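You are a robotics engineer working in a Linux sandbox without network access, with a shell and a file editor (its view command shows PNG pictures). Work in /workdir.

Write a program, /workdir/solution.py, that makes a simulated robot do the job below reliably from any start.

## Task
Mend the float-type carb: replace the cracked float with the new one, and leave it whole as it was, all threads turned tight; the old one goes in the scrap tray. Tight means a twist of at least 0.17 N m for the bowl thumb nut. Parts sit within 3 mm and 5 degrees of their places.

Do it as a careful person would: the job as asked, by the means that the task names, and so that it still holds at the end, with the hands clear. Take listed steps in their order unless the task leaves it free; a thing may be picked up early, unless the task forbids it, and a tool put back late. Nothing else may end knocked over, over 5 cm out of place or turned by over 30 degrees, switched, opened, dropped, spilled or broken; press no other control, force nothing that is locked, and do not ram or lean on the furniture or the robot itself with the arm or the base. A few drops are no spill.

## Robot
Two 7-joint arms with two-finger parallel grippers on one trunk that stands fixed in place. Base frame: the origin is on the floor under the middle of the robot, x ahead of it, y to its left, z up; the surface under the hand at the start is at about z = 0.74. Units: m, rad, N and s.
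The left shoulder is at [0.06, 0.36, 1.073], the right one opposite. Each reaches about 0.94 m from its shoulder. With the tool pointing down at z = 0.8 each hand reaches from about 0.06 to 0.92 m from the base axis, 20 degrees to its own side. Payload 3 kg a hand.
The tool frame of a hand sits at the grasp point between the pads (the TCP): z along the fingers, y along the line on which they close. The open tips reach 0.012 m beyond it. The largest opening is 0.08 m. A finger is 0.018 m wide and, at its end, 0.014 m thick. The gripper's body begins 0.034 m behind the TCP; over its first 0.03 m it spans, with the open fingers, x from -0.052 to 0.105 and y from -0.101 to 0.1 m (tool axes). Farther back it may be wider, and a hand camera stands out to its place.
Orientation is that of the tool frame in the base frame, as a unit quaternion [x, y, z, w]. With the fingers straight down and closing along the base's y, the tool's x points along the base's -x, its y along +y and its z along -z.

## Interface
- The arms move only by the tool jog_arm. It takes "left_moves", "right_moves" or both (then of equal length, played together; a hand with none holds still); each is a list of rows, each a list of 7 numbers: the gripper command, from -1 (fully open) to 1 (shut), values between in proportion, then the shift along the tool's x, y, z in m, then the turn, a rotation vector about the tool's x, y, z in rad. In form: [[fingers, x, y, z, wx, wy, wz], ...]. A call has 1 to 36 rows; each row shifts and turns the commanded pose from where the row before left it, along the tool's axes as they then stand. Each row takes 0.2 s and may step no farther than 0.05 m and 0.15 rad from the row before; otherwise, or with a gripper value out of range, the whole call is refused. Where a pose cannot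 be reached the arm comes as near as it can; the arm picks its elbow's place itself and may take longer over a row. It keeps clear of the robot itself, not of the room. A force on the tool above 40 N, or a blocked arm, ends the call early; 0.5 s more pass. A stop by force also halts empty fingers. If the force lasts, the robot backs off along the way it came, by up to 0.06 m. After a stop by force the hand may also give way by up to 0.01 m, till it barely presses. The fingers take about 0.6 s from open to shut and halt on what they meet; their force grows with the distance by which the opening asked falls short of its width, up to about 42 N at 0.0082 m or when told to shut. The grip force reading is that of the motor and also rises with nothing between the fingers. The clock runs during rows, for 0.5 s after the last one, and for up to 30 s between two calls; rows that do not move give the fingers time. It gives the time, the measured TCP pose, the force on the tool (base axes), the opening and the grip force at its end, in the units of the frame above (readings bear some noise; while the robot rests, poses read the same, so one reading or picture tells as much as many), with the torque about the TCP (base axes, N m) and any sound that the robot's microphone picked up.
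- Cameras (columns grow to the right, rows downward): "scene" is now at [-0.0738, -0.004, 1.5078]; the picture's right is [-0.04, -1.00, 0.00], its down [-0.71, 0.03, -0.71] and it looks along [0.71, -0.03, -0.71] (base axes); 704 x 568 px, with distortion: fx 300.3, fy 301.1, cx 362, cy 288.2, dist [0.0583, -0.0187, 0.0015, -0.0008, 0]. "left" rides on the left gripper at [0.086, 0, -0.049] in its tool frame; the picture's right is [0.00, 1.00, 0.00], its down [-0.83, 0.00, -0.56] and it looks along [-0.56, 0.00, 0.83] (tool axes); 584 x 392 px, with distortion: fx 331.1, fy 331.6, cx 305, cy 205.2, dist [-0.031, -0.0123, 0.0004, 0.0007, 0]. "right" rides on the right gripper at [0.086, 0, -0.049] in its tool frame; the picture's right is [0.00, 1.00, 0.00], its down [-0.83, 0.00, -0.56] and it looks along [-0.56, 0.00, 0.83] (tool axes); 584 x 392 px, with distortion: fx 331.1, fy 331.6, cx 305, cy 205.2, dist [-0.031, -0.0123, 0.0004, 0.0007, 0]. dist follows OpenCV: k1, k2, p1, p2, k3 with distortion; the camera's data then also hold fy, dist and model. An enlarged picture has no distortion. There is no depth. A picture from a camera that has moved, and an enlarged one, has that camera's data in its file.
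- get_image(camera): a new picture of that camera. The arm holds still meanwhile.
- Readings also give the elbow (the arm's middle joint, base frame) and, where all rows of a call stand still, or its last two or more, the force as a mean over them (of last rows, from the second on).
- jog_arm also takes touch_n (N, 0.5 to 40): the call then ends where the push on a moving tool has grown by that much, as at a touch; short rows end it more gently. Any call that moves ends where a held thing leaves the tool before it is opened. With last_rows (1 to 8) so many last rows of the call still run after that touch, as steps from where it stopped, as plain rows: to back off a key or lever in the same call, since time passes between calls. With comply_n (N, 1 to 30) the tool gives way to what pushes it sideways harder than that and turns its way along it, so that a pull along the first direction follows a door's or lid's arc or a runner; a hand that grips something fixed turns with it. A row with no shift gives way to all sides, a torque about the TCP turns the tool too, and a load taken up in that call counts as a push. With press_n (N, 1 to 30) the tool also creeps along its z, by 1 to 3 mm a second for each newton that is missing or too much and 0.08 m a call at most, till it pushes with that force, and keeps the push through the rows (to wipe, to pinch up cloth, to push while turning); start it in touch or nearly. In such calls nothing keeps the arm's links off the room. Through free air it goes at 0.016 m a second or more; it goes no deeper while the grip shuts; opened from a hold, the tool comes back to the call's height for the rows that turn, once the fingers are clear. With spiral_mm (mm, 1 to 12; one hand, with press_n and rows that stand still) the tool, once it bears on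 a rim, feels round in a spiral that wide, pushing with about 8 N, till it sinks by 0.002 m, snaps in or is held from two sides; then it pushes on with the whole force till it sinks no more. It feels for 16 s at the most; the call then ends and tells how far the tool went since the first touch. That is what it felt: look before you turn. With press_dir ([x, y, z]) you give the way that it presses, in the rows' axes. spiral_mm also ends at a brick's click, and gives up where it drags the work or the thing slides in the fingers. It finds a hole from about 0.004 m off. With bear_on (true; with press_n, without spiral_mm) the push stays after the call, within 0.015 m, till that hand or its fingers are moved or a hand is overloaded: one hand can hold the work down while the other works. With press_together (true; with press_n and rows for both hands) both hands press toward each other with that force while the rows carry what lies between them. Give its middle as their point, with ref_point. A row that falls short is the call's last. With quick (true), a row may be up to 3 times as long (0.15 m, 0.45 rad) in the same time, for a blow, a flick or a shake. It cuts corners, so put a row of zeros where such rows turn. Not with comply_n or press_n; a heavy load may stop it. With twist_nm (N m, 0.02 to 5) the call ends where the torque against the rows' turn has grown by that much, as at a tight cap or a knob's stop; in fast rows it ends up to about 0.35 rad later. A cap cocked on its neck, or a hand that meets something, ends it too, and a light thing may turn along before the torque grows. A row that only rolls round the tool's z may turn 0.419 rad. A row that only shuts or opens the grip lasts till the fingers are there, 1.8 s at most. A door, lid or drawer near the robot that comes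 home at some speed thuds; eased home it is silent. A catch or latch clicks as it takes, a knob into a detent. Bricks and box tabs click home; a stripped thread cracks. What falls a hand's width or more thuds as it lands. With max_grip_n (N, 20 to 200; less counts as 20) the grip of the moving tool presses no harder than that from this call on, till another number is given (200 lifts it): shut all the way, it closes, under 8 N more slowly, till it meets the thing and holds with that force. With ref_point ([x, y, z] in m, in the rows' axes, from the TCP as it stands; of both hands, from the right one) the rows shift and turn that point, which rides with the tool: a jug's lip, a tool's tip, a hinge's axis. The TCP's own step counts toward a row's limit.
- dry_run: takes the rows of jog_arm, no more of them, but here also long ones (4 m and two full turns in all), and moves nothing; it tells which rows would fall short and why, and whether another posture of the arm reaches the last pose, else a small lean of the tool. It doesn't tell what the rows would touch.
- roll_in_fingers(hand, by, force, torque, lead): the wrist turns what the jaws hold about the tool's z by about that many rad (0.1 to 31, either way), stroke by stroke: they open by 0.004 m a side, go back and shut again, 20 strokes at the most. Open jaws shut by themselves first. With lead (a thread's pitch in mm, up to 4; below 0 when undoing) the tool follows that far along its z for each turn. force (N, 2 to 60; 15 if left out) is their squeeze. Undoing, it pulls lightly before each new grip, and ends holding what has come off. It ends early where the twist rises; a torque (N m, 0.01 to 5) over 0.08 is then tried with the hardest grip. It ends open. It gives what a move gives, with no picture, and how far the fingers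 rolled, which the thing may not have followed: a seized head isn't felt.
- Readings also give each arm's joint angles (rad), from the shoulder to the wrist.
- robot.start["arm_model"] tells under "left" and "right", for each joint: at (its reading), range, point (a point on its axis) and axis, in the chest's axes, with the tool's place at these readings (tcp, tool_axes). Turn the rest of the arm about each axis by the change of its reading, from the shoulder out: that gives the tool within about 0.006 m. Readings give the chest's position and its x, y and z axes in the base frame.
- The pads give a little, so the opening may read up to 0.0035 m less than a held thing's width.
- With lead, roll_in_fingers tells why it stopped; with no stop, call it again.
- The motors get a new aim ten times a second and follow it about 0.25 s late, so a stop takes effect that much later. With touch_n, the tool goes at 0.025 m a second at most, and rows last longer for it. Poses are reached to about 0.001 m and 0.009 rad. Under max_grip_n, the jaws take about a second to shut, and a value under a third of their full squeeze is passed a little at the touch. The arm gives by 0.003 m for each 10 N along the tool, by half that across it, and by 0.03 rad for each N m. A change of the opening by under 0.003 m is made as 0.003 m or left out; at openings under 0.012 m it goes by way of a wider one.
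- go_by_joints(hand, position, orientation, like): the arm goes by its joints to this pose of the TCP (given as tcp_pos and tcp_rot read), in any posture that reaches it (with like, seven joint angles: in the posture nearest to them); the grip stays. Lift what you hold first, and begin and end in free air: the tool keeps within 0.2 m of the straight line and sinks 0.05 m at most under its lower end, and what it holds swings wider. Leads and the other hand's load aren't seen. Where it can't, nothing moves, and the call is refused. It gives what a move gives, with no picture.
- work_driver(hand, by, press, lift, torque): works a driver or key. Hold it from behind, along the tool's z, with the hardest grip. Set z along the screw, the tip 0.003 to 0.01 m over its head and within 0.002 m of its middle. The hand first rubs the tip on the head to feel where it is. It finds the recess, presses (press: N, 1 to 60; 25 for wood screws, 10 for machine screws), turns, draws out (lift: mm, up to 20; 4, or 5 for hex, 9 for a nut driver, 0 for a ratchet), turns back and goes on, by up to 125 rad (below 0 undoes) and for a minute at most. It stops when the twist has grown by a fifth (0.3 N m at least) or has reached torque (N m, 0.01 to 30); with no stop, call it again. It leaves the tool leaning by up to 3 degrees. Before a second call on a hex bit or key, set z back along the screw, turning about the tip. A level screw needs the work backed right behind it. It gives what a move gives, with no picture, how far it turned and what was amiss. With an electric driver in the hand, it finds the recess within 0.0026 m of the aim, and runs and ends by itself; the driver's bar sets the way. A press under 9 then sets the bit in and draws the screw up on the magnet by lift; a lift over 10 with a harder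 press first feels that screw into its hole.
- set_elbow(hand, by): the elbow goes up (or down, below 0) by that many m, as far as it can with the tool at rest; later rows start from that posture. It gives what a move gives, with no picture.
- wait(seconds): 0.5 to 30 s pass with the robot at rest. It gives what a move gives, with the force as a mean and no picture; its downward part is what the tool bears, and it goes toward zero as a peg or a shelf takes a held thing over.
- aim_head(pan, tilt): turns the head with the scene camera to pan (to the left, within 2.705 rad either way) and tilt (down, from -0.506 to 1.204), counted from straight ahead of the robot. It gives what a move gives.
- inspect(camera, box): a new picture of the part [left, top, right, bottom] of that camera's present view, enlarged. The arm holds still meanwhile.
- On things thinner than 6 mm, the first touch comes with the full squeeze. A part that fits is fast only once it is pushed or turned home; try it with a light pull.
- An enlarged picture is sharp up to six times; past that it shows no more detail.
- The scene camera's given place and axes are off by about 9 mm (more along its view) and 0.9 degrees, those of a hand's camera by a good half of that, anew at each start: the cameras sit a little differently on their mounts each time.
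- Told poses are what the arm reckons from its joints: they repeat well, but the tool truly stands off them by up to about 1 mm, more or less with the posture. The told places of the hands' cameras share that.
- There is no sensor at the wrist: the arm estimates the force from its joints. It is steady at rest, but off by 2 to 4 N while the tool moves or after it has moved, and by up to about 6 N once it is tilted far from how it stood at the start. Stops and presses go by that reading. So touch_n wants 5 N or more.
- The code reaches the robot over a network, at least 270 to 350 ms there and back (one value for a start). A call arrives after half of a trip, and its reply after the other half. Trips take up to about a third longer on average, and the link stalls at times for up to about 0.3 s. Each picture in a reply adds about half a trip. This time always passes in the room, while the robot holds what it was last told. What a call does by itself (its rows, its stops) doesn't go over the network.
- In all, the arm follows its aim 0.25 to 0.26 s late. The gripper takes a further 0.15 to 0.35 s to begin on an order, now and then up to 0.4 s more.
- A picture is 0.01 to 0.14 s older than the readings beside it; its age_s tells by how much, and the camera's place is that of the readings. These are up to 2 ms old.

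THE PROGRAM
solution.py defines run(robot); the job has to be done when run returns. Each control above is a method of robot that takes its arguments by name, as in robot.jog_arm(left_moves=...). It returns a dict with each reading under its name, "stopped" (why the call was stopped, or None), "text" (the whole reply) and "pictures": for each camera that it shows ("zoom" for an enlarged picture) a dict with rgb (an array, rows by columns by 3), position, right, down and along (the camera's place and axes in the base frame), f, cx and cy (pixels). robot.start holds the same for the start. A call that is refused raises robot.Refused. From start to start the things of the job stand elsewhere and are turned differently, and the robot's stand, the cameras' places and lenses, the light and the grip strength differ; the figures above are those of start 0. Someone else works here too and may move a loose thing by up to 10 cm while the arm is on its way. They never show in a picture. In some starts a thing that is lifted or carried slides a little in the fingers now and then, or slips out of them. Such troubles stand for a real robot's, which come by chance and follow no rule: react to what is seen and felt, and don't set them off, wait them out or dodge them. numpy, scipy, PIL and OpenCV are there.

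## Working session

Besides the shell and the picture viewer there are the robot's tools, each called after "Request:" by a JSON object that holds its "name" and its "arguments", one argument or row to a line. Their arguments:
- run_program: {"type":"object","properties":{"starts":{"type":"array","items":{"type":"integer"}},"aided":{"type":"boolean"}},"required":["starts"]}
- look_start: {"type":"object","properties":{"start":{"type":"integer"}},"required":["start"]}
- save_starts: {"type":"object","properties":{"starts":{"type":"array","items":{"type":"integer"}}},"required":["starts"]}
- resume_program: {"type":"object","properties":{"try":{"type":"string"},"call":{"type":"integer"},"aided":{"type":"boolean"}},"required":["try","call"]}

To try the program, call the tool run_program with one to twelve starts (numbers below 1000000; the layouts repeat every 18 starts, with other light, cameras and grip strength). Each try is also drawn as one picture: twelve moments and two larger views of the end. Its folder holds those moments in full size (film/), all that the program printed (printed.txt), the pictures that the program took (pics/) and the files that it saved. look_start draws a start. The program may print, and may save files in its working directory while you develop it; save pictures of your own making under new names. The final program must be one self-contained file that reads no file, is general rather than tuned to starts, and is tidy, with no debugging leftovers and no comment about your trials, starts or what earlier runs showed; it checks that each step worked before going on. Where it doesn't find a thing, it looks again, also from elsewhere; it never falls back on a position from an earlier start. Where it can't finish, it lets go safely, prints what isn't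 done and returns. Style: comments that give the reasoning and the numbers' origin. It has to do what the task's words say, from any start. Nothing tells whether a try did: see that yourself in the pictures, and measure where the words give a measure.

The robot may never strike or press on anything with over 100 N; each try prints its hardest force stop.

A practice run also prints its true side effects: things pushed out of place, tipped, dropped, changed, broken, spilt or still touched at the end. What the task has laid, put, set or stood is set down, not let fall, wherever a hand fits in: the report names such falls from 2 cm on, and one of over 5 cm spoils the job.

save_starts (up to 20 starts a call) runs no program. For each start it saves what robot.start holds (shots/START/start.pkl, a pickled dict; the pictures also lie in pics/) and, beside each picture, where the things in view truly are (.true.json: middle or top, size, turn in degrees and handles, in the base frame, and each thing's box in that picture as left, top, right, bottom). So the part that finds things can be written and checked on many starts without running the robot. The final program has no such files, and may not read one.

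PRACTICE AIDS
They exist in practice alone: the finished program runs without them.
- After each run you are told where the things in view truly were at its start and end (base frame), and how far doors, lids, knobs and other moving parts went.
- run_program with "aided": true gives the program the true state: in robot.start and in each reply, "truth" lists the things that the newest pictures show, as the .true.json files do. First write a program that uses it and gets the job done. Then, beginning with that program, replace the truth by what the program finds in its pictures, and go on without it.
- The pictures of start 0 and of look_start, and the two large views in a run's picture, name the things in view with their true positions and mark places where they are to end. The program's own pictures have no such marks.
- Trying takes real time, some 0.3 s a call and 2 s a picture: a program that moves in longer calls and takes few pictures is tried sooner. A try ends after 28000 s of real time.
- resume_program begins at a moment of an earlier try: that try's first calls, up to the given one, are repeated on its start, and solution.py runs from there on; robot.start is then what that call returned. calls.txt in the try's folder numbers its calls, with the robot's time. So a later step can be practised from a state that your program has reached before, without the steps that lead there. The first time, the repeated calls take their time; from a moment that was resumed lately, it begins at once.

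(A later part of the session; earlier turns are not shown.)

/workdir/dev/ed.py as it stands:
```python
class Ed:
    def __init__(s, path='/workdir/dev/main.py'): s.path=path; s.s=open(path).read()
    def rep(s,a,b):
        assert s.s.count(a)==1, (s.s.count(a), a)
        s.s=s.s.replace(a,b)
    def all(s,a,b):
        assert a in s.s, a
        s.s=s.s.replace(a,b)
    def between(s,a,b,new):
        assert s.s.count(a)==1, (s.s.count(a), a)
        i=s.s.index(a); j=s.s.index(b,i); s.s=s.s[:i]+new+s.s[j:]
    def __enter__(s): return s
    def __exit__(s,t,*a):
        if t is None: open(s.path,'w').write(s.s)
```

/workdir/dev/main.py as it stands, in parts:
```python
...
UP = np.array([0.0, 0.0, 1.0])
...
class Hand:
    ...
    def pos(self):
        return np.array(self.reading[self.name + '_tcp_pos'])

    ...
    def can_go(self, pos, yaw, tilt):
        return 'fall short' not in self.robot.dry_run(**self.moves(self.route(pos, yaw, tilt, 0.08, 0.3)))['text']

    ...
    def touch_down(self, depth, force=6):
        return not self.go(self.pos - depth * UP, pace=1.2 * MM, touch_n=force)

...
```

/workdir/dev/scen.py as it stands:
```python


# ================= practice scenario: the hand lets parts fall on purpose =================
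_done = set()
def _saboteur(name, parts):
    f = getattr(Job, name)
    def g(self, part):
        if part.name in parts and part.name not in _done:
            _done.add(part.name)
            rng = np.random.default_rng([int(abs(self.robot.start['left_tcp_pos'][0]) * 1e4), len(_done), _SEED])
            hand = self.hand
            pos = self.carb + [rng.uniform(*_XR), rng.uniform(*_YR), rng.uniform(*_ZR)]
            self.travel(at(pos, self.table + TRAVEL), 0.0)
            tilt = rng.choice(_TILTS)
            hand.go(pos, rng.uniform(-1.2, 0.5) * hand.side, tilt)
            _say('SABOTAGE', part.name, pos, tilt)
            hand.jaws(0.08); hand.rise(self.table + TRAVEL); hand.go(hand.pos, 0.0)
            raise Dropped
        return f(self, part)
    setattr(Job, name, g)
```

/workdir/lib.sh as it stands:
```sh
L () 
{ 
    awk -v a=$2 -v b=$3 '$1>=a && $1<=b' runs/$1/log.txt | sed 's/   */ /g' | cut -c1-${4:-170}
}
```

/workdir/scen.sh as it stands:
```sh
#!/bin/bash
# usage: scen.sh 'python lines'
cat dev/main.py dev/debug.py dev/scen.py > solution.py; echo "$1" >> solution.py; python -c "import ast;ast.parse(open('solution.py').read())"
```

View /workdir/runs/022_start10/film.png

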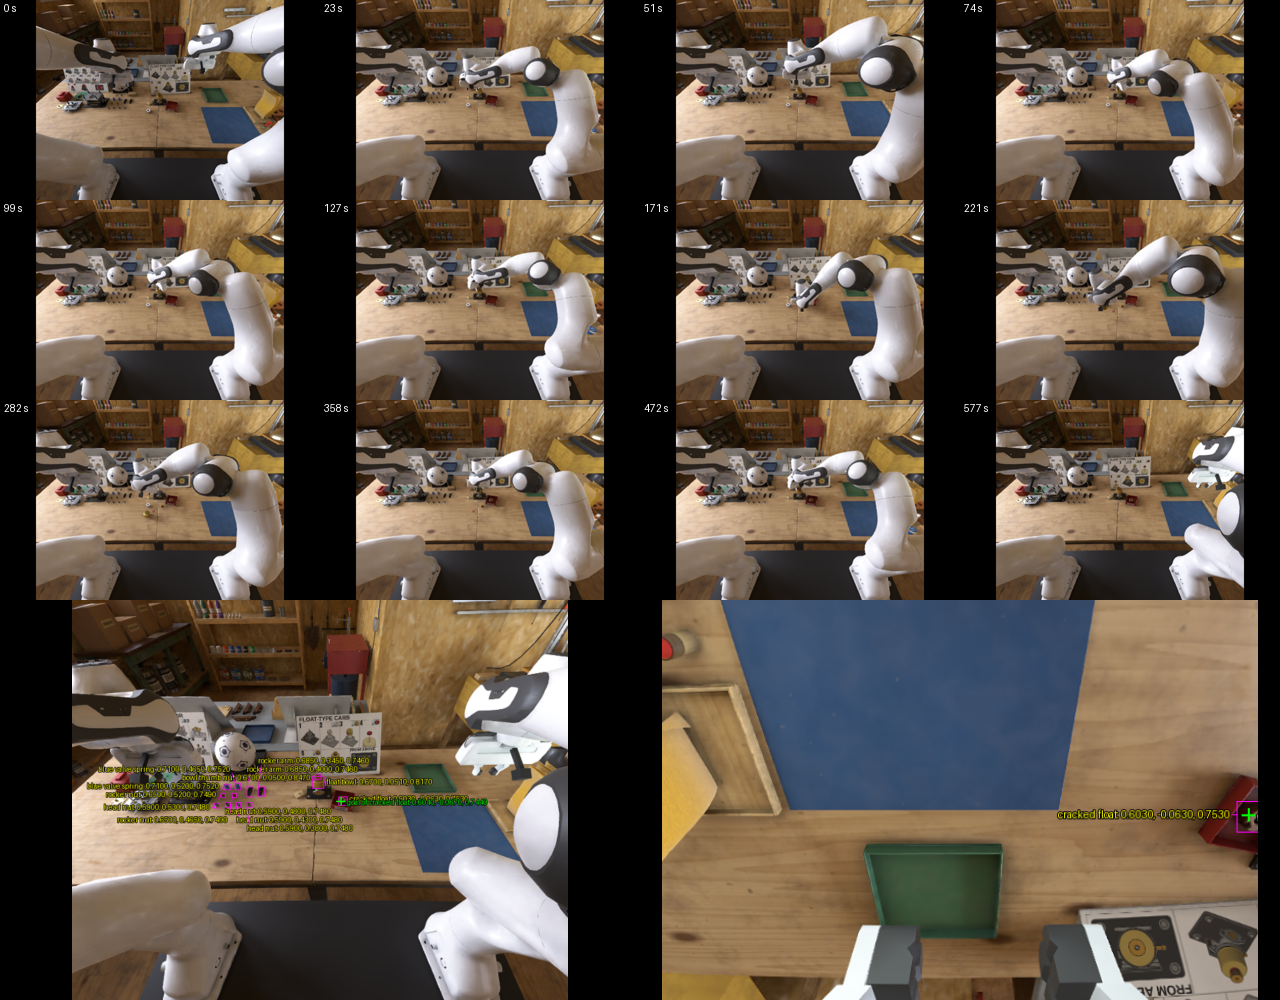

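Request:
{"name": "run_program", "arguments": {
  "starts": [0,1,2],
  "aided": true
}}

```text
start 0: the program ran to its end; ended at 674 s after 349 calls; force stops 0; side effects: none; picture: runs/026_start0/film.png
truly, at the start (base frame, m): new float middle [0.747, 0.033, 0.749], turned 102.0 degrees; float bowl middle [0.67, 0.05, 0.817], turned -90.0 degrees; fiber washer middle [0.67, 0.05, 0.838], turned -90.0 degrees; bowl thumb nut middle [0.67, 0.05, 0.847], turned -90.0 degrees; scrap tray top [0.594, -0.153, 0.744], turned -114.0 degrees; scrap tray middle [0.594, -0.153, 0.754], turned -114.0 degrees; push rod middle [0.773, 0.321, 0.801], turned -90.0 degrees; head nut middle [0.59, 0.38, 0.748], turned -90.0 degrees; push rod middle [0.774, 0.371, 0.801], turned -90.0 degrees; rocker arm middle [0.685, 0.345, 0.746], turned -90.0 degrees; head nut middle [0.59, 0.43, 0.748], turned -90.0 degrees; rocker arm middle [0.685, 0.4, 0.746], turned -90.0 degrees; rocker nut middle [0.65, 0.465, 0.749], turned -90.0 degrees; head nut middle [0.59, 0.48, 0.748], turned -90.0 degrees; push rod stand middle [0.775, 0.345, 0.758], turned -90.0 degrees; blue valve spring middle [0.71, 0.465, 0.752], turned -90.0 degrees
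truly, at the end (base frame, m): new float middle [0.67, 0.049, 0.811], turned -90.0 degrees; float bowl middle [0.67, 0.05, 0.817], turned -90.0 degrees; fiber washer middle [0.67, 0.05, 0.838], turned -79.0 degrees; bowl thumb nut middle [0.67, 0.05, 0.847], turned 3.0 degrees; cracked float middle [0.593, -0.151, 0.753], turned -67.0 degrees; scrap tray top [0.594, -0.153, 0.744], turned -114.0 degrees; head nut middle [0.59, 0.48, 0.748], turned -90.0 degrees; head nut middle [0.59, 0.43, 0.748], turned -90.0 degrees; head nut middle [0.59, 0.53, 0.748], turned -90.0 degrees; head nut middle [0.59, 0.38, 0.748], turned -90.0 degrees; rocker nut middle [0.65, 0.465, 0.749], turned -90.0 degrees; rocker nut middle [0.65, 0.52, 0.749], turned -90.0 degrees; rocker arm middle [0.685, 0.4, 0.746], turned -90.0 degrees; blue valve spring middle [0.71, 0.465, 0.752], turned -90.0 degrees; blue valve spring middle [0.71, 0.52, 0.752], turned -90.0 degrees; rocker arm middle [0.685, 0.345, 0.746], turned -90.0 degrees
The thumb nut slipped out of the fingers.
t 674.0 calls 349

start 1: the program ran to its end; ended at 645 s after 311 calls; force stops 0; side effects: none; picture: runs/026_start1/film.png
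truly, at the start (base frame, m): new float middle [0.672, -0.096, 0.749], turned 111.0 degrees; float bowl middle [0.67, 0.0, 0.817], turned -90.0 degrees; fiber washer middle [0.67, 0.0, 0.838], turned -90.0 degrees; bowl thumb nut middle [0.67, 0.0, 0.847], turned -90.0 degrees; scrap tray top [0.564, -0.109, 0.744], turned -80.0 degrees; scrap tray middle [0.564, -0.109, 0.754], turned -80.0 degrees; head nut middle [0.59, 0.33, 0.748], turned -90.0 degrees; washer peg middle [0.681, 0.177, 0.754], turned -116.0 degrees; push rod middle [0.773, 0.271, 0.801], turned -90.0 degrees; head nut middle [0.59, 0.38, 0.748], turned -90.0 degrees; rocker arm middle [0.685, 0.295, 0.746], turned -90.0 degrees; push rod middle [0.774, 0.321, 0.801], turned -90.0 degrees; rocker arm middle [0.685, 0.35, 0.746], turned -90.0 degrees; head nut middle [0.59, 0.43, 0.748], turned -90.0 degrees; rocker nut middle [0.65, 0.415, 0.749], turned -90.0 degrees
truly, at the end (base frame, m): new float middle [0.67, 0.0, 0.811], turned -90.0 degrees; float bowl middle [0.671, 0.001, 0.817], turned -90.0 degrees; fiber washer middle [0.67, 0.001, 0.838], turned -69.0 degrees; bowl thumb nut middle [0.67, 0.0, 0.847], turned -46.0 degrees; cracked float middle [0.562, -0.107, 0.753], turned -124.0 degrees; scrap tray top [0.564, -0.109, 0.744], turned -80.0 degrees; head nut middle [0.59, 0.48, 0.748], turned -90.0 degrees; head nut middle [0.59, 0.43, 0.748], turned -90.0 degrees; head nut middle [0.59, 0.38, 0.748], turned -90.0 degrees; head nut middle [0.59, 0.33, 0.748], turned -90.0 degrees; rocker nut middle [0.65, 0.47, 0.749], turned -90.0 degrees; rocker nut middle [0.65, 0.415, 0.749], turned -90.0 degrees; blue valve spring middle [0.71, 0.47, 0.752], turned -90.0 degrees;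 blue valve spring middle [0.71, 0.415, 0.752], turned -90.0 degrees; rocker arm middle [0.685, 0.35, 0.746], turned -90.0 degrees
The thumb nut slipped out of the fingers.
t 644.5 calls 311

start 2: the program ran to its end; ended at 862 s after 415 calls; force stops 0; side effects: none; picture: runs/026_start2/film.png
truly, at the start (base frame, m): new float middle [0.626, -0.032, 0.749], turned 176.0 degrees; float bowl middle [0.72, 0.0, 0.817], turned -90.0 degrees; fiber washer middle [0.72, 0.0, 0.838], turned -90.0 degrees; bowl thumb nut middle [0.72, 0.0, 0.847], turned -90.0 degrees; scrap tray top [0.718, -0.181, 0.744], turned -84.0 degrees; push rod middle [0.823, 0.271, 0.801], turned -90.0 degrees; head nut middle [0.64, 0.33, 0.748], turned -90.0 degrees; push rod middle [0.824, 0.321, 0.801], turned -90.0 degrees; rocker arm middle [0.735, 0.295, 0.746], turned -90.0 degrees; washer peg middle [0.789, 0.117, 0.754], turned -74.0 degrees; head nut middle [0.64, 0.38, 0.748], turned -90.0 degrees; rocker arm middle [0.735, 0.35, 0.746], turned -90.0 degrees; push rod stand middle [0.825, 0.295, 0.758], turned -90.0 degrees; rocker nut middle [0.7, 0.415, 0.749], turned -90.0 degrees; head nut middle [0.64, 0.43, 0.748], turned -90.0 degrees; blue valve spring middle [0.76, 0.415, 0.752], turned -90.0 degrees
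truly, at the end (base frame, m): new float middle [0.72, 0.0, 0.811], turned -90.0 degrees; float bowl middle [0.719, -0.001, 0.817], turned -113.0 degrees; fiber washer middle [0.72, 0.0, 0.838], turned -90.0 degrees; bowl thumb nut middle [0.72, 0.0, 0.847], turned -30.0 degrees; cracked float middle [0.716, -0.18, 0.753], turned -130.0 degrees; scrap tray top [0.718, -0.181, 0.744], turned -84.0 degrees; head nut middle [0.64, 0.48, 0.748], turned -90.0 degrees; head nut middle [0.64, 0.43, 0.748], turned -90.0 degrees; head nut middle [0.64, 0.38, 0.748], turned -90.0 degrees; head nut middle [0.64, 0.33, 0.748], turned -90.0 degrees; rocker nut middle [0.7, 0.47, 0.749], turned -90.0 degrees; rocker nut middle [0.7, 0.415, 0.749], turned -90.0 degrees
The thumb nut slipped out of the fingers.
DROP 255 float bowl [ 0.492 -0.179  0.78 ] [ 0.492 -0.18   0.873]
The float bowl slipped out of the fingers.
DROP 341 thumb nut [ 0.527 -0.096  0.9  ] [ 0.565 -0.077  0.901]
The thumb nut slipped out of the fingers.
t 861.5 calls 415
```

```bash
cd /workdir; cat > rc.sh <<'E'
#!/bin/bash
# recovery outline of runs
for r in runs/$1*; do echo "== $r"; grep -E "SABOTAGE|DROP|POSE|choose_grasp|> set_down|can_go.*False|identify = False|Error|spot_on_top|> put_on|> bring" $r/log.txt | sed 's/   */ /g; s/ \[[0-9]*.[0-9]s\]//; s/float64//g; s/^ *\([0-9]*\) [0-9.]* /\1 /' | grep -E "${2:-.}" | cut -c1-${3:-190}; done
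E
chmod +x rc.sh; ./rc.sh 026 'nut|bowl|False'
```

```text
== runs/026_start0
35 < identify = False 
44 > bring thumb nut bench
93 SABOTAGE thumb nut [0.4887 0.0205 0.8546] 1.0
103 POSE thumb nut [ 0.4425 -0.0078 0.7455] -> [ 0.4425 -0.0078 0.7453] [ 0.01 -0. -1. ] TRUE [0.442, -0.008] z[0.74, 0.754] yaw130.0 tilt180
118 > bring float bowl bench
126 > set_down float bowl [0.5245 0.1214 0.7407] -0 0
178 > bring float bowl carb
180 < choose_grasp float bowl True = (right,0,0) TRUE [0.524, 0.122] z[0.74, 0.778] yaw-90.0 tilt0
187 > put_on float bowl
223 > bring thumb nut carb
228 POSE thumb nut [ 0.4424 -0.0077 0.7464] -> [ 0.4424 -0.0077 0.7454] [ 0.02 -0. -1. ] TRUE [0.442, -0.008] z[0.74, 0.754] yaw130.0 tilt180
233 < choose_grasp thumb nut True = (right,-0.1182,-0.5) TRUE [0.442, -0.008] z[0.74, 0.754] yaw130.0 tilt180
244 < can_go [0.4871 0.1694 0.7586] -0 0.87 = False
245 < can_go [0.4999 0.113 0.7586] 0.8 0.87 = False
247 > set_down thumb nut [0.5085 0.0174 0.7407] 1.6 0.87
257 POSE thumb nut [0.5098 0.0184 0.7518] -> [0.5098 0.0184 0.7529] [ 0.04 -1. 0.02] TRUE [0.509, 0.021] z[0.735, 0.769] yaw-178.0 tilt90
258 < choose_grasp thumb nut True = (right,1.608,-0.5) TRUE [0.509, 0.021] z[0.735, 0.769] yaw-178.0 tilt90
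269 < can_go [0.4825 0.1614 0.7552] -0 0.87 = False
270 < can_go [0.4967 0.1098 0.7552] 0.8 0.87 = False
271 > set_down thumb nut [0.5085 0.0174 0.7407] 1.6 0.87
281 POSE thumb nut [0.5082 0.0186 0.7501] -> [0.5082 0.0186 0.7502] [0. 0. 1.] TRUE [0.508, 0.019] z[0.74, 0.754] yaw134.0 tilt0
281 < choose_grasp thumb nut True = (right,-0.1745,0) TRUE [0.508, 0.019] z[0.74, 0.754] yaw134.0 tilt0
288 > put_on thumb nut
== runs/026_start1
39 > bring thumb nut bench
88 SABOTAGE thumb nut [0.5405 0.0318 0.8543] 1.2
96 POSE thumb nut [0.5241 0.0419 0.7497] -> [0.5241 0.0419 0.7501] [0. 0. 1.] TRUE [0.524, 0.042] z[0.74, 0.754] yaw64.0 tilt0
111 > bring float bowl bench
119 > set_down float bowl [0.5803 0.088 0.7406] -0 0
194 > bring float bowl carb
200 < choose_grasp float bowl True = (right,0,0) TRUE [0.581, 0.088] z[0.74, 0.778] yaw-90.0 tilt0
207 > put_on float bowl
240 > bring thumb nut carb
242 < choose_grasp thumb nut True = (right,-0.5236,0) TRUE [0.524, 0.042] z[0.74, 0.754] yaw64.0 tilt0
249 > put_on thumb nut
== runs/026_start2
39 > bring thumb nut bench
88 SABOTAGE thumb nut [ 0.5302 -0.0514 0.8245] 1.0
96 POSE thumb nut [ 0.497 -0.0687 0.7536] -> [ 0.497 -0.0687 0.7528] [-0.89 -0.46 0. ] TRUE [0.499, -0.068] z[0.736, 0.768] yaw117.0 tilt90
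111 > bring float bowl bench
119 > set_down float bowl [0.5422 0.0725 0.7407] -0 0
201 > bring float bowl carb
203 < choose_grasp float bowl True = (right,0.1745,0) TRUE [0.543, 0.072] z[0.74, 0.778] yaw-90.0 tilt0
210 > put_on float bowl
230 > set_down float bowl [0.5422 0.0725 0.7407] -0 0
240 > set_down float bowl [0.4842 0.1165 0.7407] -0 0
250 > set_down float bowl [ 0.4922 -0.1795 0.7407] -0 0
255 DROP float bowl between [ 0.4923 -0.179 0.7802] [ 0.4917 -0.1802 0.8729]
261 POSE float bowl [ 0.4931 -0.1786 0.7564] -> [ 0.4931 -0.1786 0.7568] [0. 0. 1.] TRUE [0.493, -0.179] z[0.74, 0.779] yaw-103.0 tilt0
261 < choose_grasp float bowl True = (right,0.1745,0) TRUE [0.493, -0.179] z[0.74, 0.779] yaw-103.0 tilt0
268 > put_on float bowl
305 > bring thumb nut carb
310 POSE thumb nut [ 0.4967 -0.0688 0.7537] -> [ 0.4967 -0.0688 0.7528] [-0.89 -0.46 0. ] TRUE [0.499, -0.068] z[0.736, 0.768] yaw117.0 tilt90
311 < choose_grasp thumb nut True = (right,0.4806,-0.5) TRUE [0.499, -0.068] z[0.736, 0.768] yaw117.0 tilt90
322 > set_down thumb nut [ 0.5262 -0.0955 0.7407] -0 0.87
332 POSE thumb nut [ 0.5274 -0.0953 0.7494] -> [ 0.5274 -0.0953 0.7502] [0. 0. 1.] TRUE [0.527, -0.096] z[0.74, 0.754] yaw66.0 tilt0
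332 < choose_grasp thumb nut True = (right,-0.6981,0) TRUE [0.527, -0.096] z[0.74, 0.754] yaw66.0 tilt0
339 > put_on thumb nut
341 DROP thumb nut between [ 0.527 -0.0961 0.8996] [ 0.565 -0.0767 0.9009]
346 POSE thumb nut [ 0.5547 -0.079 0.7502] -> [ 0.5547 -0.079 0.7502] [0. 0. 1.] TRUE [0.555, -0.079] z[0.74, 0.754] yaw105.0 tilt0
346 < choose_grasp thumb nut True = (right,0,0) TRUE [0.555, -0.079] z[0.74, 0.754] yaw105.0 tilt0
353 > put_on thumb nut
```

```bash
cd /workdir; . ./lib.sh; L 026_start2 201 256 175 | grep -vE "bare_room|stereo"
```

```text
201 380.7 < notch_direction v43 new float [0.7203 0.0004 0.8024] = 0 TRUE [0.72, 0.0] z[0.802, 0.821] yaw-90.0 tilt0 [0.1s]
201 380.7 < spot_on_stud new float 0 = True TRUE [0.72, 0.0] z[0.802, 0.821] yaw-90.0 tilt0 [0.1s]
201 380.7 > bring float bowl carb
201 380.7 > find float bowl
201 380.7 > spot float bowl [0.5425 0.0727 0.9007] 0
202 386.8 . r 22 [0.5428 0.0735 0.9015] y-0.01 ax-0.002,0.000 F [-0.4, 1.1, -0.1] Tz 0.11 w 0.0484 
203 386.8 < spot = True 
203 386.8 > take float bowl True
203 386.8 < choose_grasp float bowl True = (right,0.1745,0) TRUE [0.543, 0.072] z[0.74, 0.778] yaw-90.0 tilt0 [0.1s]
204 388.9 . r 2 [0.5431 0.0739 0.901 ] y0.18 ax-0.002,-0.002 F [-1.3, 0.1, 0.7] Tz 0.06 w 0.0664 
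205 388.9 < locate v45 float bowl (([0.5424 0.0731 0.7407],[0. 0. 1.])) 0.012 (0.003,0.003,1e-05) = S([0.5426 0.0729 0.7407] ax=[0. 0. 1.] e=0.76 c=0.93) TRUE [0.543, 0.072] z
206 394.3 . r 3 {'touch_n': 8} [0.542 0.0722 0.8022] y0.18 ax-0.002,-0.002 F [-0.9, -0.3, 0.0] Tz 0.13 w 0.0664 
207 394.3 < locate v46 float bowl (([0.5426 0.0729 0.7407],[0. 0. 1.])) 0.012 (0.003,0.003,1e-05) = S([0.5424 0.0728 0.7407] ax=[0. 0. 1.] e=0.80 c=0.98) TRUE [0.543, 0.072] z
208 397.0 . r 1 {'touch_n': 8} [0.5427 0.0734 0.7736] y0.18 ax-0.002,-0.002 F [-0.9, 1.0, 1.2] Tz 0.06 w 0.0664 
209 398.1 . r 1 [0.5426 0.0731 0.771 ] y0.18 ax-0.002,-0.002 F [-0.8, -0.4, 2.1] Tz 0.02 w 0.0664 
210 400.3 . r 2 {'max_grip_n': 42} [0.5425 0.073 0.7708] y0.18 ax-0.002,-0.002 F [-1.0, -0.3, 2.1] Tz 0.01 w 0.052 
210 400.3 < take = True 
210 400.3 > put_on float bowl
211 402.0 . r 4 [0.5426 0.0724 0.9009] y0.18 ax-0.004,-0.004 F [-0.3, 0.1, -0.8] Tz 0.02 w 0.0518 
212 403.9 . r 5 [0.7205 0.0006 0.9017] y-0.00 ax-0.006,0.000 F [-2.5, 0.8, -0.4] Tz 0.03 w 0.0515 
213 405.0 . r 1 [0.7204 0.0003 0.8933] y-0.00 ax-0.006,0.000 F [-1.8, 0.2, 0.9] Tz 0.04 w 0.0515 
214 406.3 . r 1 {'touch_n': 8} [0.7204 0.0002 0.8839] y-0.00 ax-0.006,0.000 F [-2.2, 1.4, 0.0] Tz 0.14 w 0.0515 
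215 407.6 . r 2 [0.7205 0.0006 0.8835] y-0.00 ax-0.006,0.000 F [-0.2, 1.4, -0.1] Tz 0.07 w 0.0515 
216 408.8 . r 2 [0.72 0.0002 0.884 ] y-0.00 ax-0.006,0.000 F [-0.1, 1.0, 0.5] Tz 0.03 w 0.0515 
217 410.1 . r 2 [0.7199 0.0005 0.8844] y-0.00 ax-0.006,0.000 F [0.0, 1.4, 0.4] Tz 0.11 w 0.0515 
218 411.4 . r 2 [0.7199 0.0006 0.883 ] y-0.00 ax-0.006,0.000 F [0.2, 1.3, 0.6] Tz 0.05 w 0.0515 
219 412.8 . r 2 [0.7199 0.0006 0.884 ] y-0.00 ax-0.006,0.000 F [0.5, -0.1, -0.4] Tz 0.03 w 0.0515 
220 420.9 . r 36 {'touch_n': 8} [0.7203 0.0003 0.8402] y-0.00 ax-0.004,0.000 F [0.2, 2.0, 0.9] Tz 0.08 w 0.0515 
221 423.2 . r 14 {'touch_n': 8} [0.7205 0.0002 0.8393] y-0.00 ax-0.006,0.000 F [-0.2, 1.7, 1.6] Tz 0.03 w 0.0515 STOP in row 7 (right hand): the force on the tool changed by a
222 440.7 . r 2 {'press_n': 8, 'spiral_mm': 2.5} [0.722 0.0003 0.8392] y-0.00 ax-0.020,0.004 F [-5.2, 2.3, 8.6] Tz -0.11 w 0.0515 
222 440.7 | the right tool went since the first touch: [0.0014, 0.0001, -0.0003]
223 442.5 . r 12 {'touch_n': 8} [0.722 0.0002 0.8392] y0.00 ax-0.014,0.004 F [-2.9, 3.3, 2.7] Tz 0.02 w 0.0515 STOP in row 5 (right hand): the force on the tool changed by as 
224 447.6 . r 2 {'press_n': 8, 'spiral_mm': 2.5} [ 0.7206 -0.0004 0.8396] y-0.03 ax0.000,0.012 F [0.5, 2.1, 1.9] Tz 0.04 w 0.0515 STOP in row 2 (right hand): it sank and bears
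224 447.6 | the right tool went since the first touch: [-0.0012, -0.0006, 0.0002]
225 449.6 . r 13 {'touch_n': 8} [0.7207 0. 0.8394] y-0.02 ax-0.002,0.006 F [-0.6, 2.1, 2.0] Tz 0.05 w 0.0515 STOP in row 6 (right hand): the force on the tool changed by as mu
226 467.1 . r 2 {'press_n': 8, 'spiral_mm': 2.5} [0.7222 0.0006 0.8384] y0.00 ax-0.012,0.004 F [-11.0, -3.9, 11.3] Tz -0.01 w 0.0515 
226 467.1 | the right tool went since the first touch: [0.0013, 0.0006, -0.0003]
227 469.9 . r 2 {'touch_n': 15} [0.7244 0.0003 0.8836] y-0.01 ax0.004,0.004 F [-0.2, 0.7, 0.2] Tz -0.05 w 0.0515 
227 469.9 > park float bowl
228 471.0 . r 1 [ 0.7244 -0. 0.8998] y-0.00 ax0.002,0.004 F [0.2, 1.1, 0.6] Tz 0.02 w 0.0515 
229 472.9 . r 4 [0.5702 0.001 0.9018] y-0.00 ax0.004,0.006 F [1.7, 0.1, -1.0] Tz 0.05 w 0.0515 
230 472.9 > set_down float bowl [0.5422 0.0725 0.7407] -0 0
231 474.8 . r 2 [0.542 0.0729 0.9002] y0.00 ax0.004,0.004 F [-0.2, 1.4, -0.4] Tz 0.14 w 0.0515 
232 480.5 . r 4 {'touch_n': 8} [0.5429 0.073 0.7803] y0.00 ax0.004,0.006 F [1.2, 0.6, 3.4] Tz 0.01 w 0.0515 
233 482.0 . r 11 {'touch_n': 6} [0.5426 0.0728 0.7803] y0.00 ax0.002,0.006 F [1.2, 1.2, 1.8] Tz 0.02 w 0.0515 STOP in row 3 (right hand): the force on the tool changed by as m
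233 482.0 < set_down = False 
234 483.7 . r 4 [0.5427 0.0727 0.9009] y0.00 ax0.002,0.004 F [0.3, -0.3, -1.5] Tz 0.06 w 0.0515 
235 485.1 . r 2 [0.4793 0.1008 0.9012] y-0.00 ax0.004,0.006 F [-0.4, 2.2, -0.8] Tz 0.1 w 0.0515 
237 487.2 . r 3 [0.4611 0.1203 0.9807] y0.00 ax0.004,0.004 F [0.5, 1.0, 0.4] Tz 0.07 w 0.0515 
239 488.8 . r 1 [0.4593 0.0809 0.9803] y-0.00 ax0.004,0.006 F [-1.2, 2.7, -0.7] Tz 0.18 w 0.0515 
240 488.8 > set_down float bowl [0.4842 0.1165 0.7407] -0 0
241 491.1 . r 3 [0.485 0.1161 0.9011] y0.00 ax0.004,0.006 F [-0.8, 1.1, 0.3] Tz 0.0 w 0.0515 
242 496.9 . r 4 {'touch_n': 8} [0.4838 0.1163 0.7802] y0.00 ax0.004,0.006 F [-2.1, 2.9, 4.9] Tz -0.03 w 0.0515 
243 498.4 . r 11 {'touch_n': 6} [0.4839 0.1166 0.7802] y-0.00 ax0.004,0.006 F [-1.5, 2.3, 1.6] Tz -0.05 w 0.0515 STOP in row 3 (right hand): the force on the tool changed by a
243 498.4 < set_down = False 
244 500.1 . r 4 [0.4839 0.1158 0.9001] y-0.00 ax0.002,0.004 F [1.3, 1.1, -1.4] Tz 0.04 w 0.0515 
245 502.2 . r 6 [ 0.4805 -0.0991 0.901 ] y-0.00 ax0.004,0.006 F [-0.9, 2.8, -0.2] Tz 0.03 w 0.0515 
247 504.2 . r 3 [ 0.4606 -0.0799 0.9799] y-0.00 ax0.002,0.004 F [0.6, 0.3, 0.1] Tz 0.05 w 0.0515 
249 505.9 . r 1 [ 0.4606 -0.1191 0.9807] y0.00 ax0.004,0.004 F [1.0, 2.4, 0.1] Tz 0.01 w 0.0515 
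250 505.9 > set_down float bowl [ 0.4922 -0.1795 0.7407] -0 0
251 508.4 . r 3 [ 0.4913 -0.1794 0.9014] y0.00 ax0.006,0.004 F [-1.1, 0.6, -0.2] Tz 0.03 w 0.0515 
252 514.5 . r 4 {'touch_n': 8} [ 0.4923 -0.1789 0.7802] y0.00 ax0.004,0.004 F [-0.1, 1.2, 0.7] Tz 0.05 w 0.0515 STOP in row 4 (right hand): the force on the tool changed by as
253 515.6 . r 1 {'touch_n': 8} [ 0.4923 -0.179 0.7802] y-0.00 ax0.004,0.004 F [-0.9, 0.9, 3.5] Tz 0.05 w 0.0515 
254 517.1 . r 11 {'touch_n': 6} [ 0.4923 -0.179 0.7802] y-0.00 ax0.004,0.004 F [-0.1, 1.0, 0.6] Tz 0.06 w 0.0515 STOP in row 3 (right hand): the force on the tool changed by a
254 517.1 < set_down = False 
255 518.8 . r 4 [ 0.4917 -0.1802 0.8729] y0.00 ax0.008,0.008 F [0.9, 1.1, -0.1] Tz 0.07 w 0.0 STOP in row 4 (right hand): the held thing left the tool; the commanded pose is n
255 518.8 DROP float bowl between [ 0.4923 -0.179 0.7802] [ 0.4917 -0.1802 0.8729]
255 518.8 > find float bowl
255 518.8 > spot float bowl [ 0.4917 -0.1802 0.9007] 0
256 520.5 . r 1 [ 0.4917 -0.1804 0.9009] y-0.00 ax0.000,0.002 F [-1.2, 0.6, -0.5] Tz -0.09 w 0.0605 
```

```bash
cd /workdir/dev; python - <<'E'
from ed import Ed
with Ed() as e:
    e.rep('''        if not (hand.touch_down(0.013) and -0.003 < hand.pos[2] - pos[2] < 0.008):
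            return False
        part.pos, part.axis, part.disturbed = place, UP, not part.upright
''','''        if not hand.touch_down(0.016) or hand.pos[2] - pos[2] > 0.018:
            return False
        part.pos, part.axis, part.disturbed = place, UP, not part.upright or abs(hand.pos[2] - pos[2]) > 0.003
''')
E
cd ..; ./scen.sh "_SEED=2; _XR=(-0.2,-0.1); _YR=(-0.05,0.1); _ZR=(0.08,0.12); _TILTS=(1.2,1.3)
_saboteur('park', ('float bowl',)); _saboteur('scrap', ('cracked float',)); _saboteur('put_on', ('new float','fibre washer'))"
```

```text
(no output)
```

Request:
{"name": "run_program", "arguments": {
  "starts": [3,4,5,7],
  "aided": true
}}

```text
start 3: the program ran to its end; ended at 362 s after 195 calls; force stops 0; side effects: cb float old on the floor; cb float old was dropped, not set down; picture: runs/027_start3/film.png
truly, at the start (base frame, m): new float middle [0.676, -0.009, 0.749], turned -5.0 degrees; float bowl middle [0.77, 0.0, 0.817], turned -90.0 degrees; fiber washer middle [0.77, 0.0, 0.838], turned -90.0 degrees; bowl thumb nut middle [0.77, 0.0, 0.847], turned -90.0 degrees; scrap tray top [0.778, -0.173, 0.744], turned -74.0 degrees; scrap tray middle [0.778, -0.173, 0.754], turned -74.0 degrees; head nut middle [0.69, 0.33, 0.748], turned -90.0 degrees; head nut middle [0.69, 0.38, 0.748], turned -90.0 degrees
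truly, at the end (base frame, m): new float middle [0.676, -0.009, 0.749], turned -5.0 degrees; float bowl middle [0.661, -0.091, 0.767], turned 83.0 degrees; fiber washer middle [0.625, 0.048, 0.742], turned -90.0 degrees; bowl thumb nut middle [0.607, -0.031, 0.747], turned 90.0 degrees; scrap tray top [0.778, -0.173, 0.744], turned -74.0 degrees; green bench tray middle [0.86, -0.565, 0.751], turned -90.0 degrees; scrap tray middle [0.778, -0.173, 0.754], turned -74.0 degrees; head nut middle [0.69, 0.48, 0.748], turned -90.0 degrees; head nut middle [0.69, 0.43, 0.748], turned -90.0 degrees; head nut middle [0.69, 0.38, 0.748], turned -90.0 degrees; head nut middle [0.69, 0.33, 0.748], turned -90.0 degrees
The float bowl slipped out of the fingers.
The cracked float slipped out of the fingers.
Not done: the cracked float is out of reach
t 361.0 calls 195

start 4: the program ran to its end; ended at 1931 s after 960 calls; force stops 0; side effects: none; picture: runs/027_start4/film.png
truly, at the start (base frame, m): new float middle [0.748, 0.096, 0.749], turned -28.0 degrees; float bowl middle [0.67, 0.0, 0.817], turned -90.0 degrees; fiber washer middle [0.67, 0.0, 0.838], turned -90.0 degrees; bowl thumb nut middle [0.67, 0.0, 0.847], turned -90.0 degrees; scrap tray top [0.658, -0.136, 0.744], turned -124.0 degrees; push rod middle [0.773, 0.271, 0.801], turned -90.0 degrees; push rod middle [0.774, 0.321, 0.801], turned -90.0 degrees; washer peg middle [0.671, 0.202, 0.754], turned -106.0 degrees; rocker arm middle [0.685, 0.295, 0.746], turned -90.0 degrees; head nut middle [0.59, 0.33, 0.748], turned -90.0 degrees; push rod stand middle [0.775, 0.295, 0.758], turned -90.0 degrees; rocker arm middle [0.685, 0.35, 0.746], turned -90.0 degrees; head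 nut middle [0.59, 0.38, 0.748], turned -90.0 degrees; rocker nut middle [0.65, 0.415, 0.749], turned -90.0 degrees; soccer ball middle [0.882, 0.392, 0.842], turned -97.0 degrees; blue valve spring middle [0.71, 0.415, 0.752], turned -90.0 degrees
truly, at the end (base frame, m): new float middle [0.67, 0.0, 0.811], turned 90.0 degrees; float bowl middle [0.484, 0.105, 0.759], turned 128.0 degrees; fiber washer middle [0.517, 0.049, 0.742], turned -90.0 degrees; bowl thumb nut middle [0.54, -0.032, 0.747], turned 87.0 degrees; cracked float middle [0.657, -0.133, 0.753], turned -34.0 degrees; scrap tray top [0.658, -0.136, 0.744], turned -124.0 degrees; washer peg middle [0.671, 0.202, 0.754], turned -106.0 degrees; head nut middle [0.59, 0.33, 0.748], turned -90.0 degrees; rocker arm middle [0.685, 0.295, 0.746], turned -90.0 degrees; head nut middle [0.59, 0.38, 0.748], turned -90.0 degrees; scrap tray middle [0.658, -0.136, 0.754], turned -124.0 degrees; rocker arm middle [0.685, 0.35, 0.746], turned -90.0 degrees; push rod middle [0.773, 0.271, 0.801], turned -90.0 degrees; head nut middle [0.59, 0.43, 0.748], turned -90.0 degrees; push rod stand middle [0.775, 0.295, 0.758], turned -90.0 degrees; rocker nut middle [0.65, 0.415, 0.749], turned -90.0 degrees
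The float bowl slipped out of the fingers.
The cracked float slipped out of the fingers.
The new float slipped out of the fingers.
DROP 779 float bowl [0.501 0.114 0.901] [0.501 0.114 0.855]
The float bowl slipped out of the fingers.
Not done: the float bowl could not be brought to the carb
t 1930.4 calls 960

start 5: the program ran to its end; ended at 1892 s after 903 calls; force stops 2, the hardest at 40 N; side effects: none; picture: runs/027_start5/film.png
truly, at the start (base frame, m): new float middle [0.74, 0.115, 0.749], turned -72.0 degrees; float bowl middle [0.67, -0.1, 0.817], turned -90.0 degrees; fiber washer middle [0.67, -0.1, 0.838], turned -90.0 degrees; bowl thumb nut middle [0.67, -0.1, 0.847], turned -90.0 degrees; scrap tray top [0.709, -0.216, 0.744], turned -76.0 degrees; head nut middle [0.59, 0.23, 0.748], turned -90.0 degrees; push rod middle [0.773, 0.171, 0.801], turned -90.0 degrees; rocker arm middle [0.685, 0.195, 0.746], turned -90.0 degrees; push rod middle [0.774, 0.221, 0.801], turned -90.0 degrees; head nut middle [0.59, 0.28, 0.748], turned -90.0 degrees; rocker arm middle [0.685, 0.25, 0.746], turned -90.0 degrees; scrap tray middle [0.709, -0.216, 0.754], turned -76.0 degrees; rocker nut middle [0.65, 0.315, 0.749], turned -90.0 degrees; head nut middle [0.59, 0.33, 0.748], turned -90.0 degrees; push rod stand middle [0.775, 0.195, 0.758], turned -90.0 degrees; washer peg middle [0.739, -0.036, 0.754], turned -85.0 degrees
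truly, at the end (base frame, m): new float middle [0.67, -0.101, 0.811], turned -90.0 degrees; float bowl middle [0.442, 0.0, 0.759], turned 154.0 degrees; fiber washer middle [0.5, -0.204, 0.742], turned -90.0 degrees; bowl thumb nut middle [0.501, -0.132, 0.747], turned 96.0 degrees; cracked float middle [0.707, -0.215, 0.753], turned 95.0 degrees; scrap tray top [0.709, -0.216, 0.744], turned -76.0 degrees; head nut middle [0.59, 0.23, 0.748], turned -90.0 degrees; washer peg middle [0.739, -0.036, 0.754], turned -85.0 degrees; rocker arm middle [0.685, 0.195, 0.746], turned -90.0 degrees; head nut middle [0.59, 0.28, 0.748], turned -90.0 degrees; scrap tray middle [0.709, -0.216, 0.754], turned -76.0 degrees; rocker arm middle [0.685, 0.25, 0.746], turned -90.0 degrees; head nut middle [0.59, 0.33, 0.748], turned -90.0 degrees; push rod middle [0.773, 0.171, 0.801], turned -90.0 degrees; rocker nut middle [0.65, 0.315, 0.749], turned -90.0 degrees; head nut middle [0.59, 0.38, 0.748], turned -90.0 degrees
The float bowl slipped out of the fingers.
The cracked float slipped out of the fingers.
The new float slipped out of the fingers.
Not done: the float bowl could not be brought to the carb
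t 1892.3 calls 903

start 7: the program ran to its end; ended at 408 s after 239 calls; force stops 1, the hardest at 57 N; side effects: cb float old on the floor; picture: runs/027_start7/film.png
truly, at the start (base frame, m): new float middle [0.489, 0.056, 0.749], turned 130.0 degrees; float bowl middle [0.67, -0.05, 0.817], turned -90.0 degrees; fiber washer middle [0.67, -0.05, 0.838], turned -90.0 degrees; bowl thumb nut middle [0.67, -0.05, 0.847], turned -90.0 degrees; scrap tray top [0.628, -0.277, 0.744], turned -116.0 degrees; head nut middle [0.59, 0.28, 0.748], turned -90.0 degrees; washer peg middle [0.691, 0.141, 0.754], turned -74.0 degrees; push rod middle [0.773, 0.221, 0.801], turned -90.0 degrees; rocker arm middle [0.685, 0.245, 0.746], turned -90.0 degrees; head nut middle [0.59, 0.33, 0.748], turned -90.0 degrees; push rod middle [0.774, 0.271, 0.801], turned -90.0 degrees; rocker arm middle [0.685, 0.3, 0.746], turned -90.0 degrees; rocker nut middle [0.65, 0.365, 0.749], turned -90.0 degrees; head nut middle [0.59, 0.38, 0.748], turned -90.0 degrees; push rod stand middle [0.775, 0.245, 0.758], turned -90.0 degrees; scrap tray middle [0.628, -0.277, 0.754], turned -116.0 degrees
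truly, at the end (base frame, m): new float middle [0.489, 0.056, 0.749], turned 130.0 degrees; float bowl middle [0.535, -0.108, 0.765], turned -100.0 degrees; fiber washer middle [0.54, 0.015, 0.742], turned -89.0 degrees; bowl thumb nut middle [0.536, -0.079, 0.747], turned 116.0 degrees; scrap tray top [0.628, -0.277, 0.744], turned -116.0 degrees; washer peg middle [0.691, 0.141, 0.754], turned -74.0 degrees; scrap tray middle [0.628, -0.277, 0.754], turned -116.0 degrees; carburetor leaflet middle [0.913, -0.228, 0.873], turned -88.0 degrees; push rod middle [0.773, 0.221, 0.801], turned -90.0 degrees; rocker arm middle [0.685, 0.245, 0.746], turned -90.0 degrees; push rod stand middle [0.775, 0.245, 0.758], turned -90.0 degrees; push rod middle [0.774, 0.271, 0.801], turned -90.0 degrees; head nut middle [0.59, 0.28, 0.748], turned -90.0 degrees; head nut middle [0.59, 0.43, 0.748], turned -90.0 degrees; head nut middle [0.59, 0.38, 0.748], turned -90.0 degrees; rocker arm middle [0.685, 0.3, 0.746], turned -90.0 degrees
The float bowl slipped out of the fingers.
The cracked float slipped out of the fingers.
Not done: the cracked float was not found
t 407.6 calls 239
```

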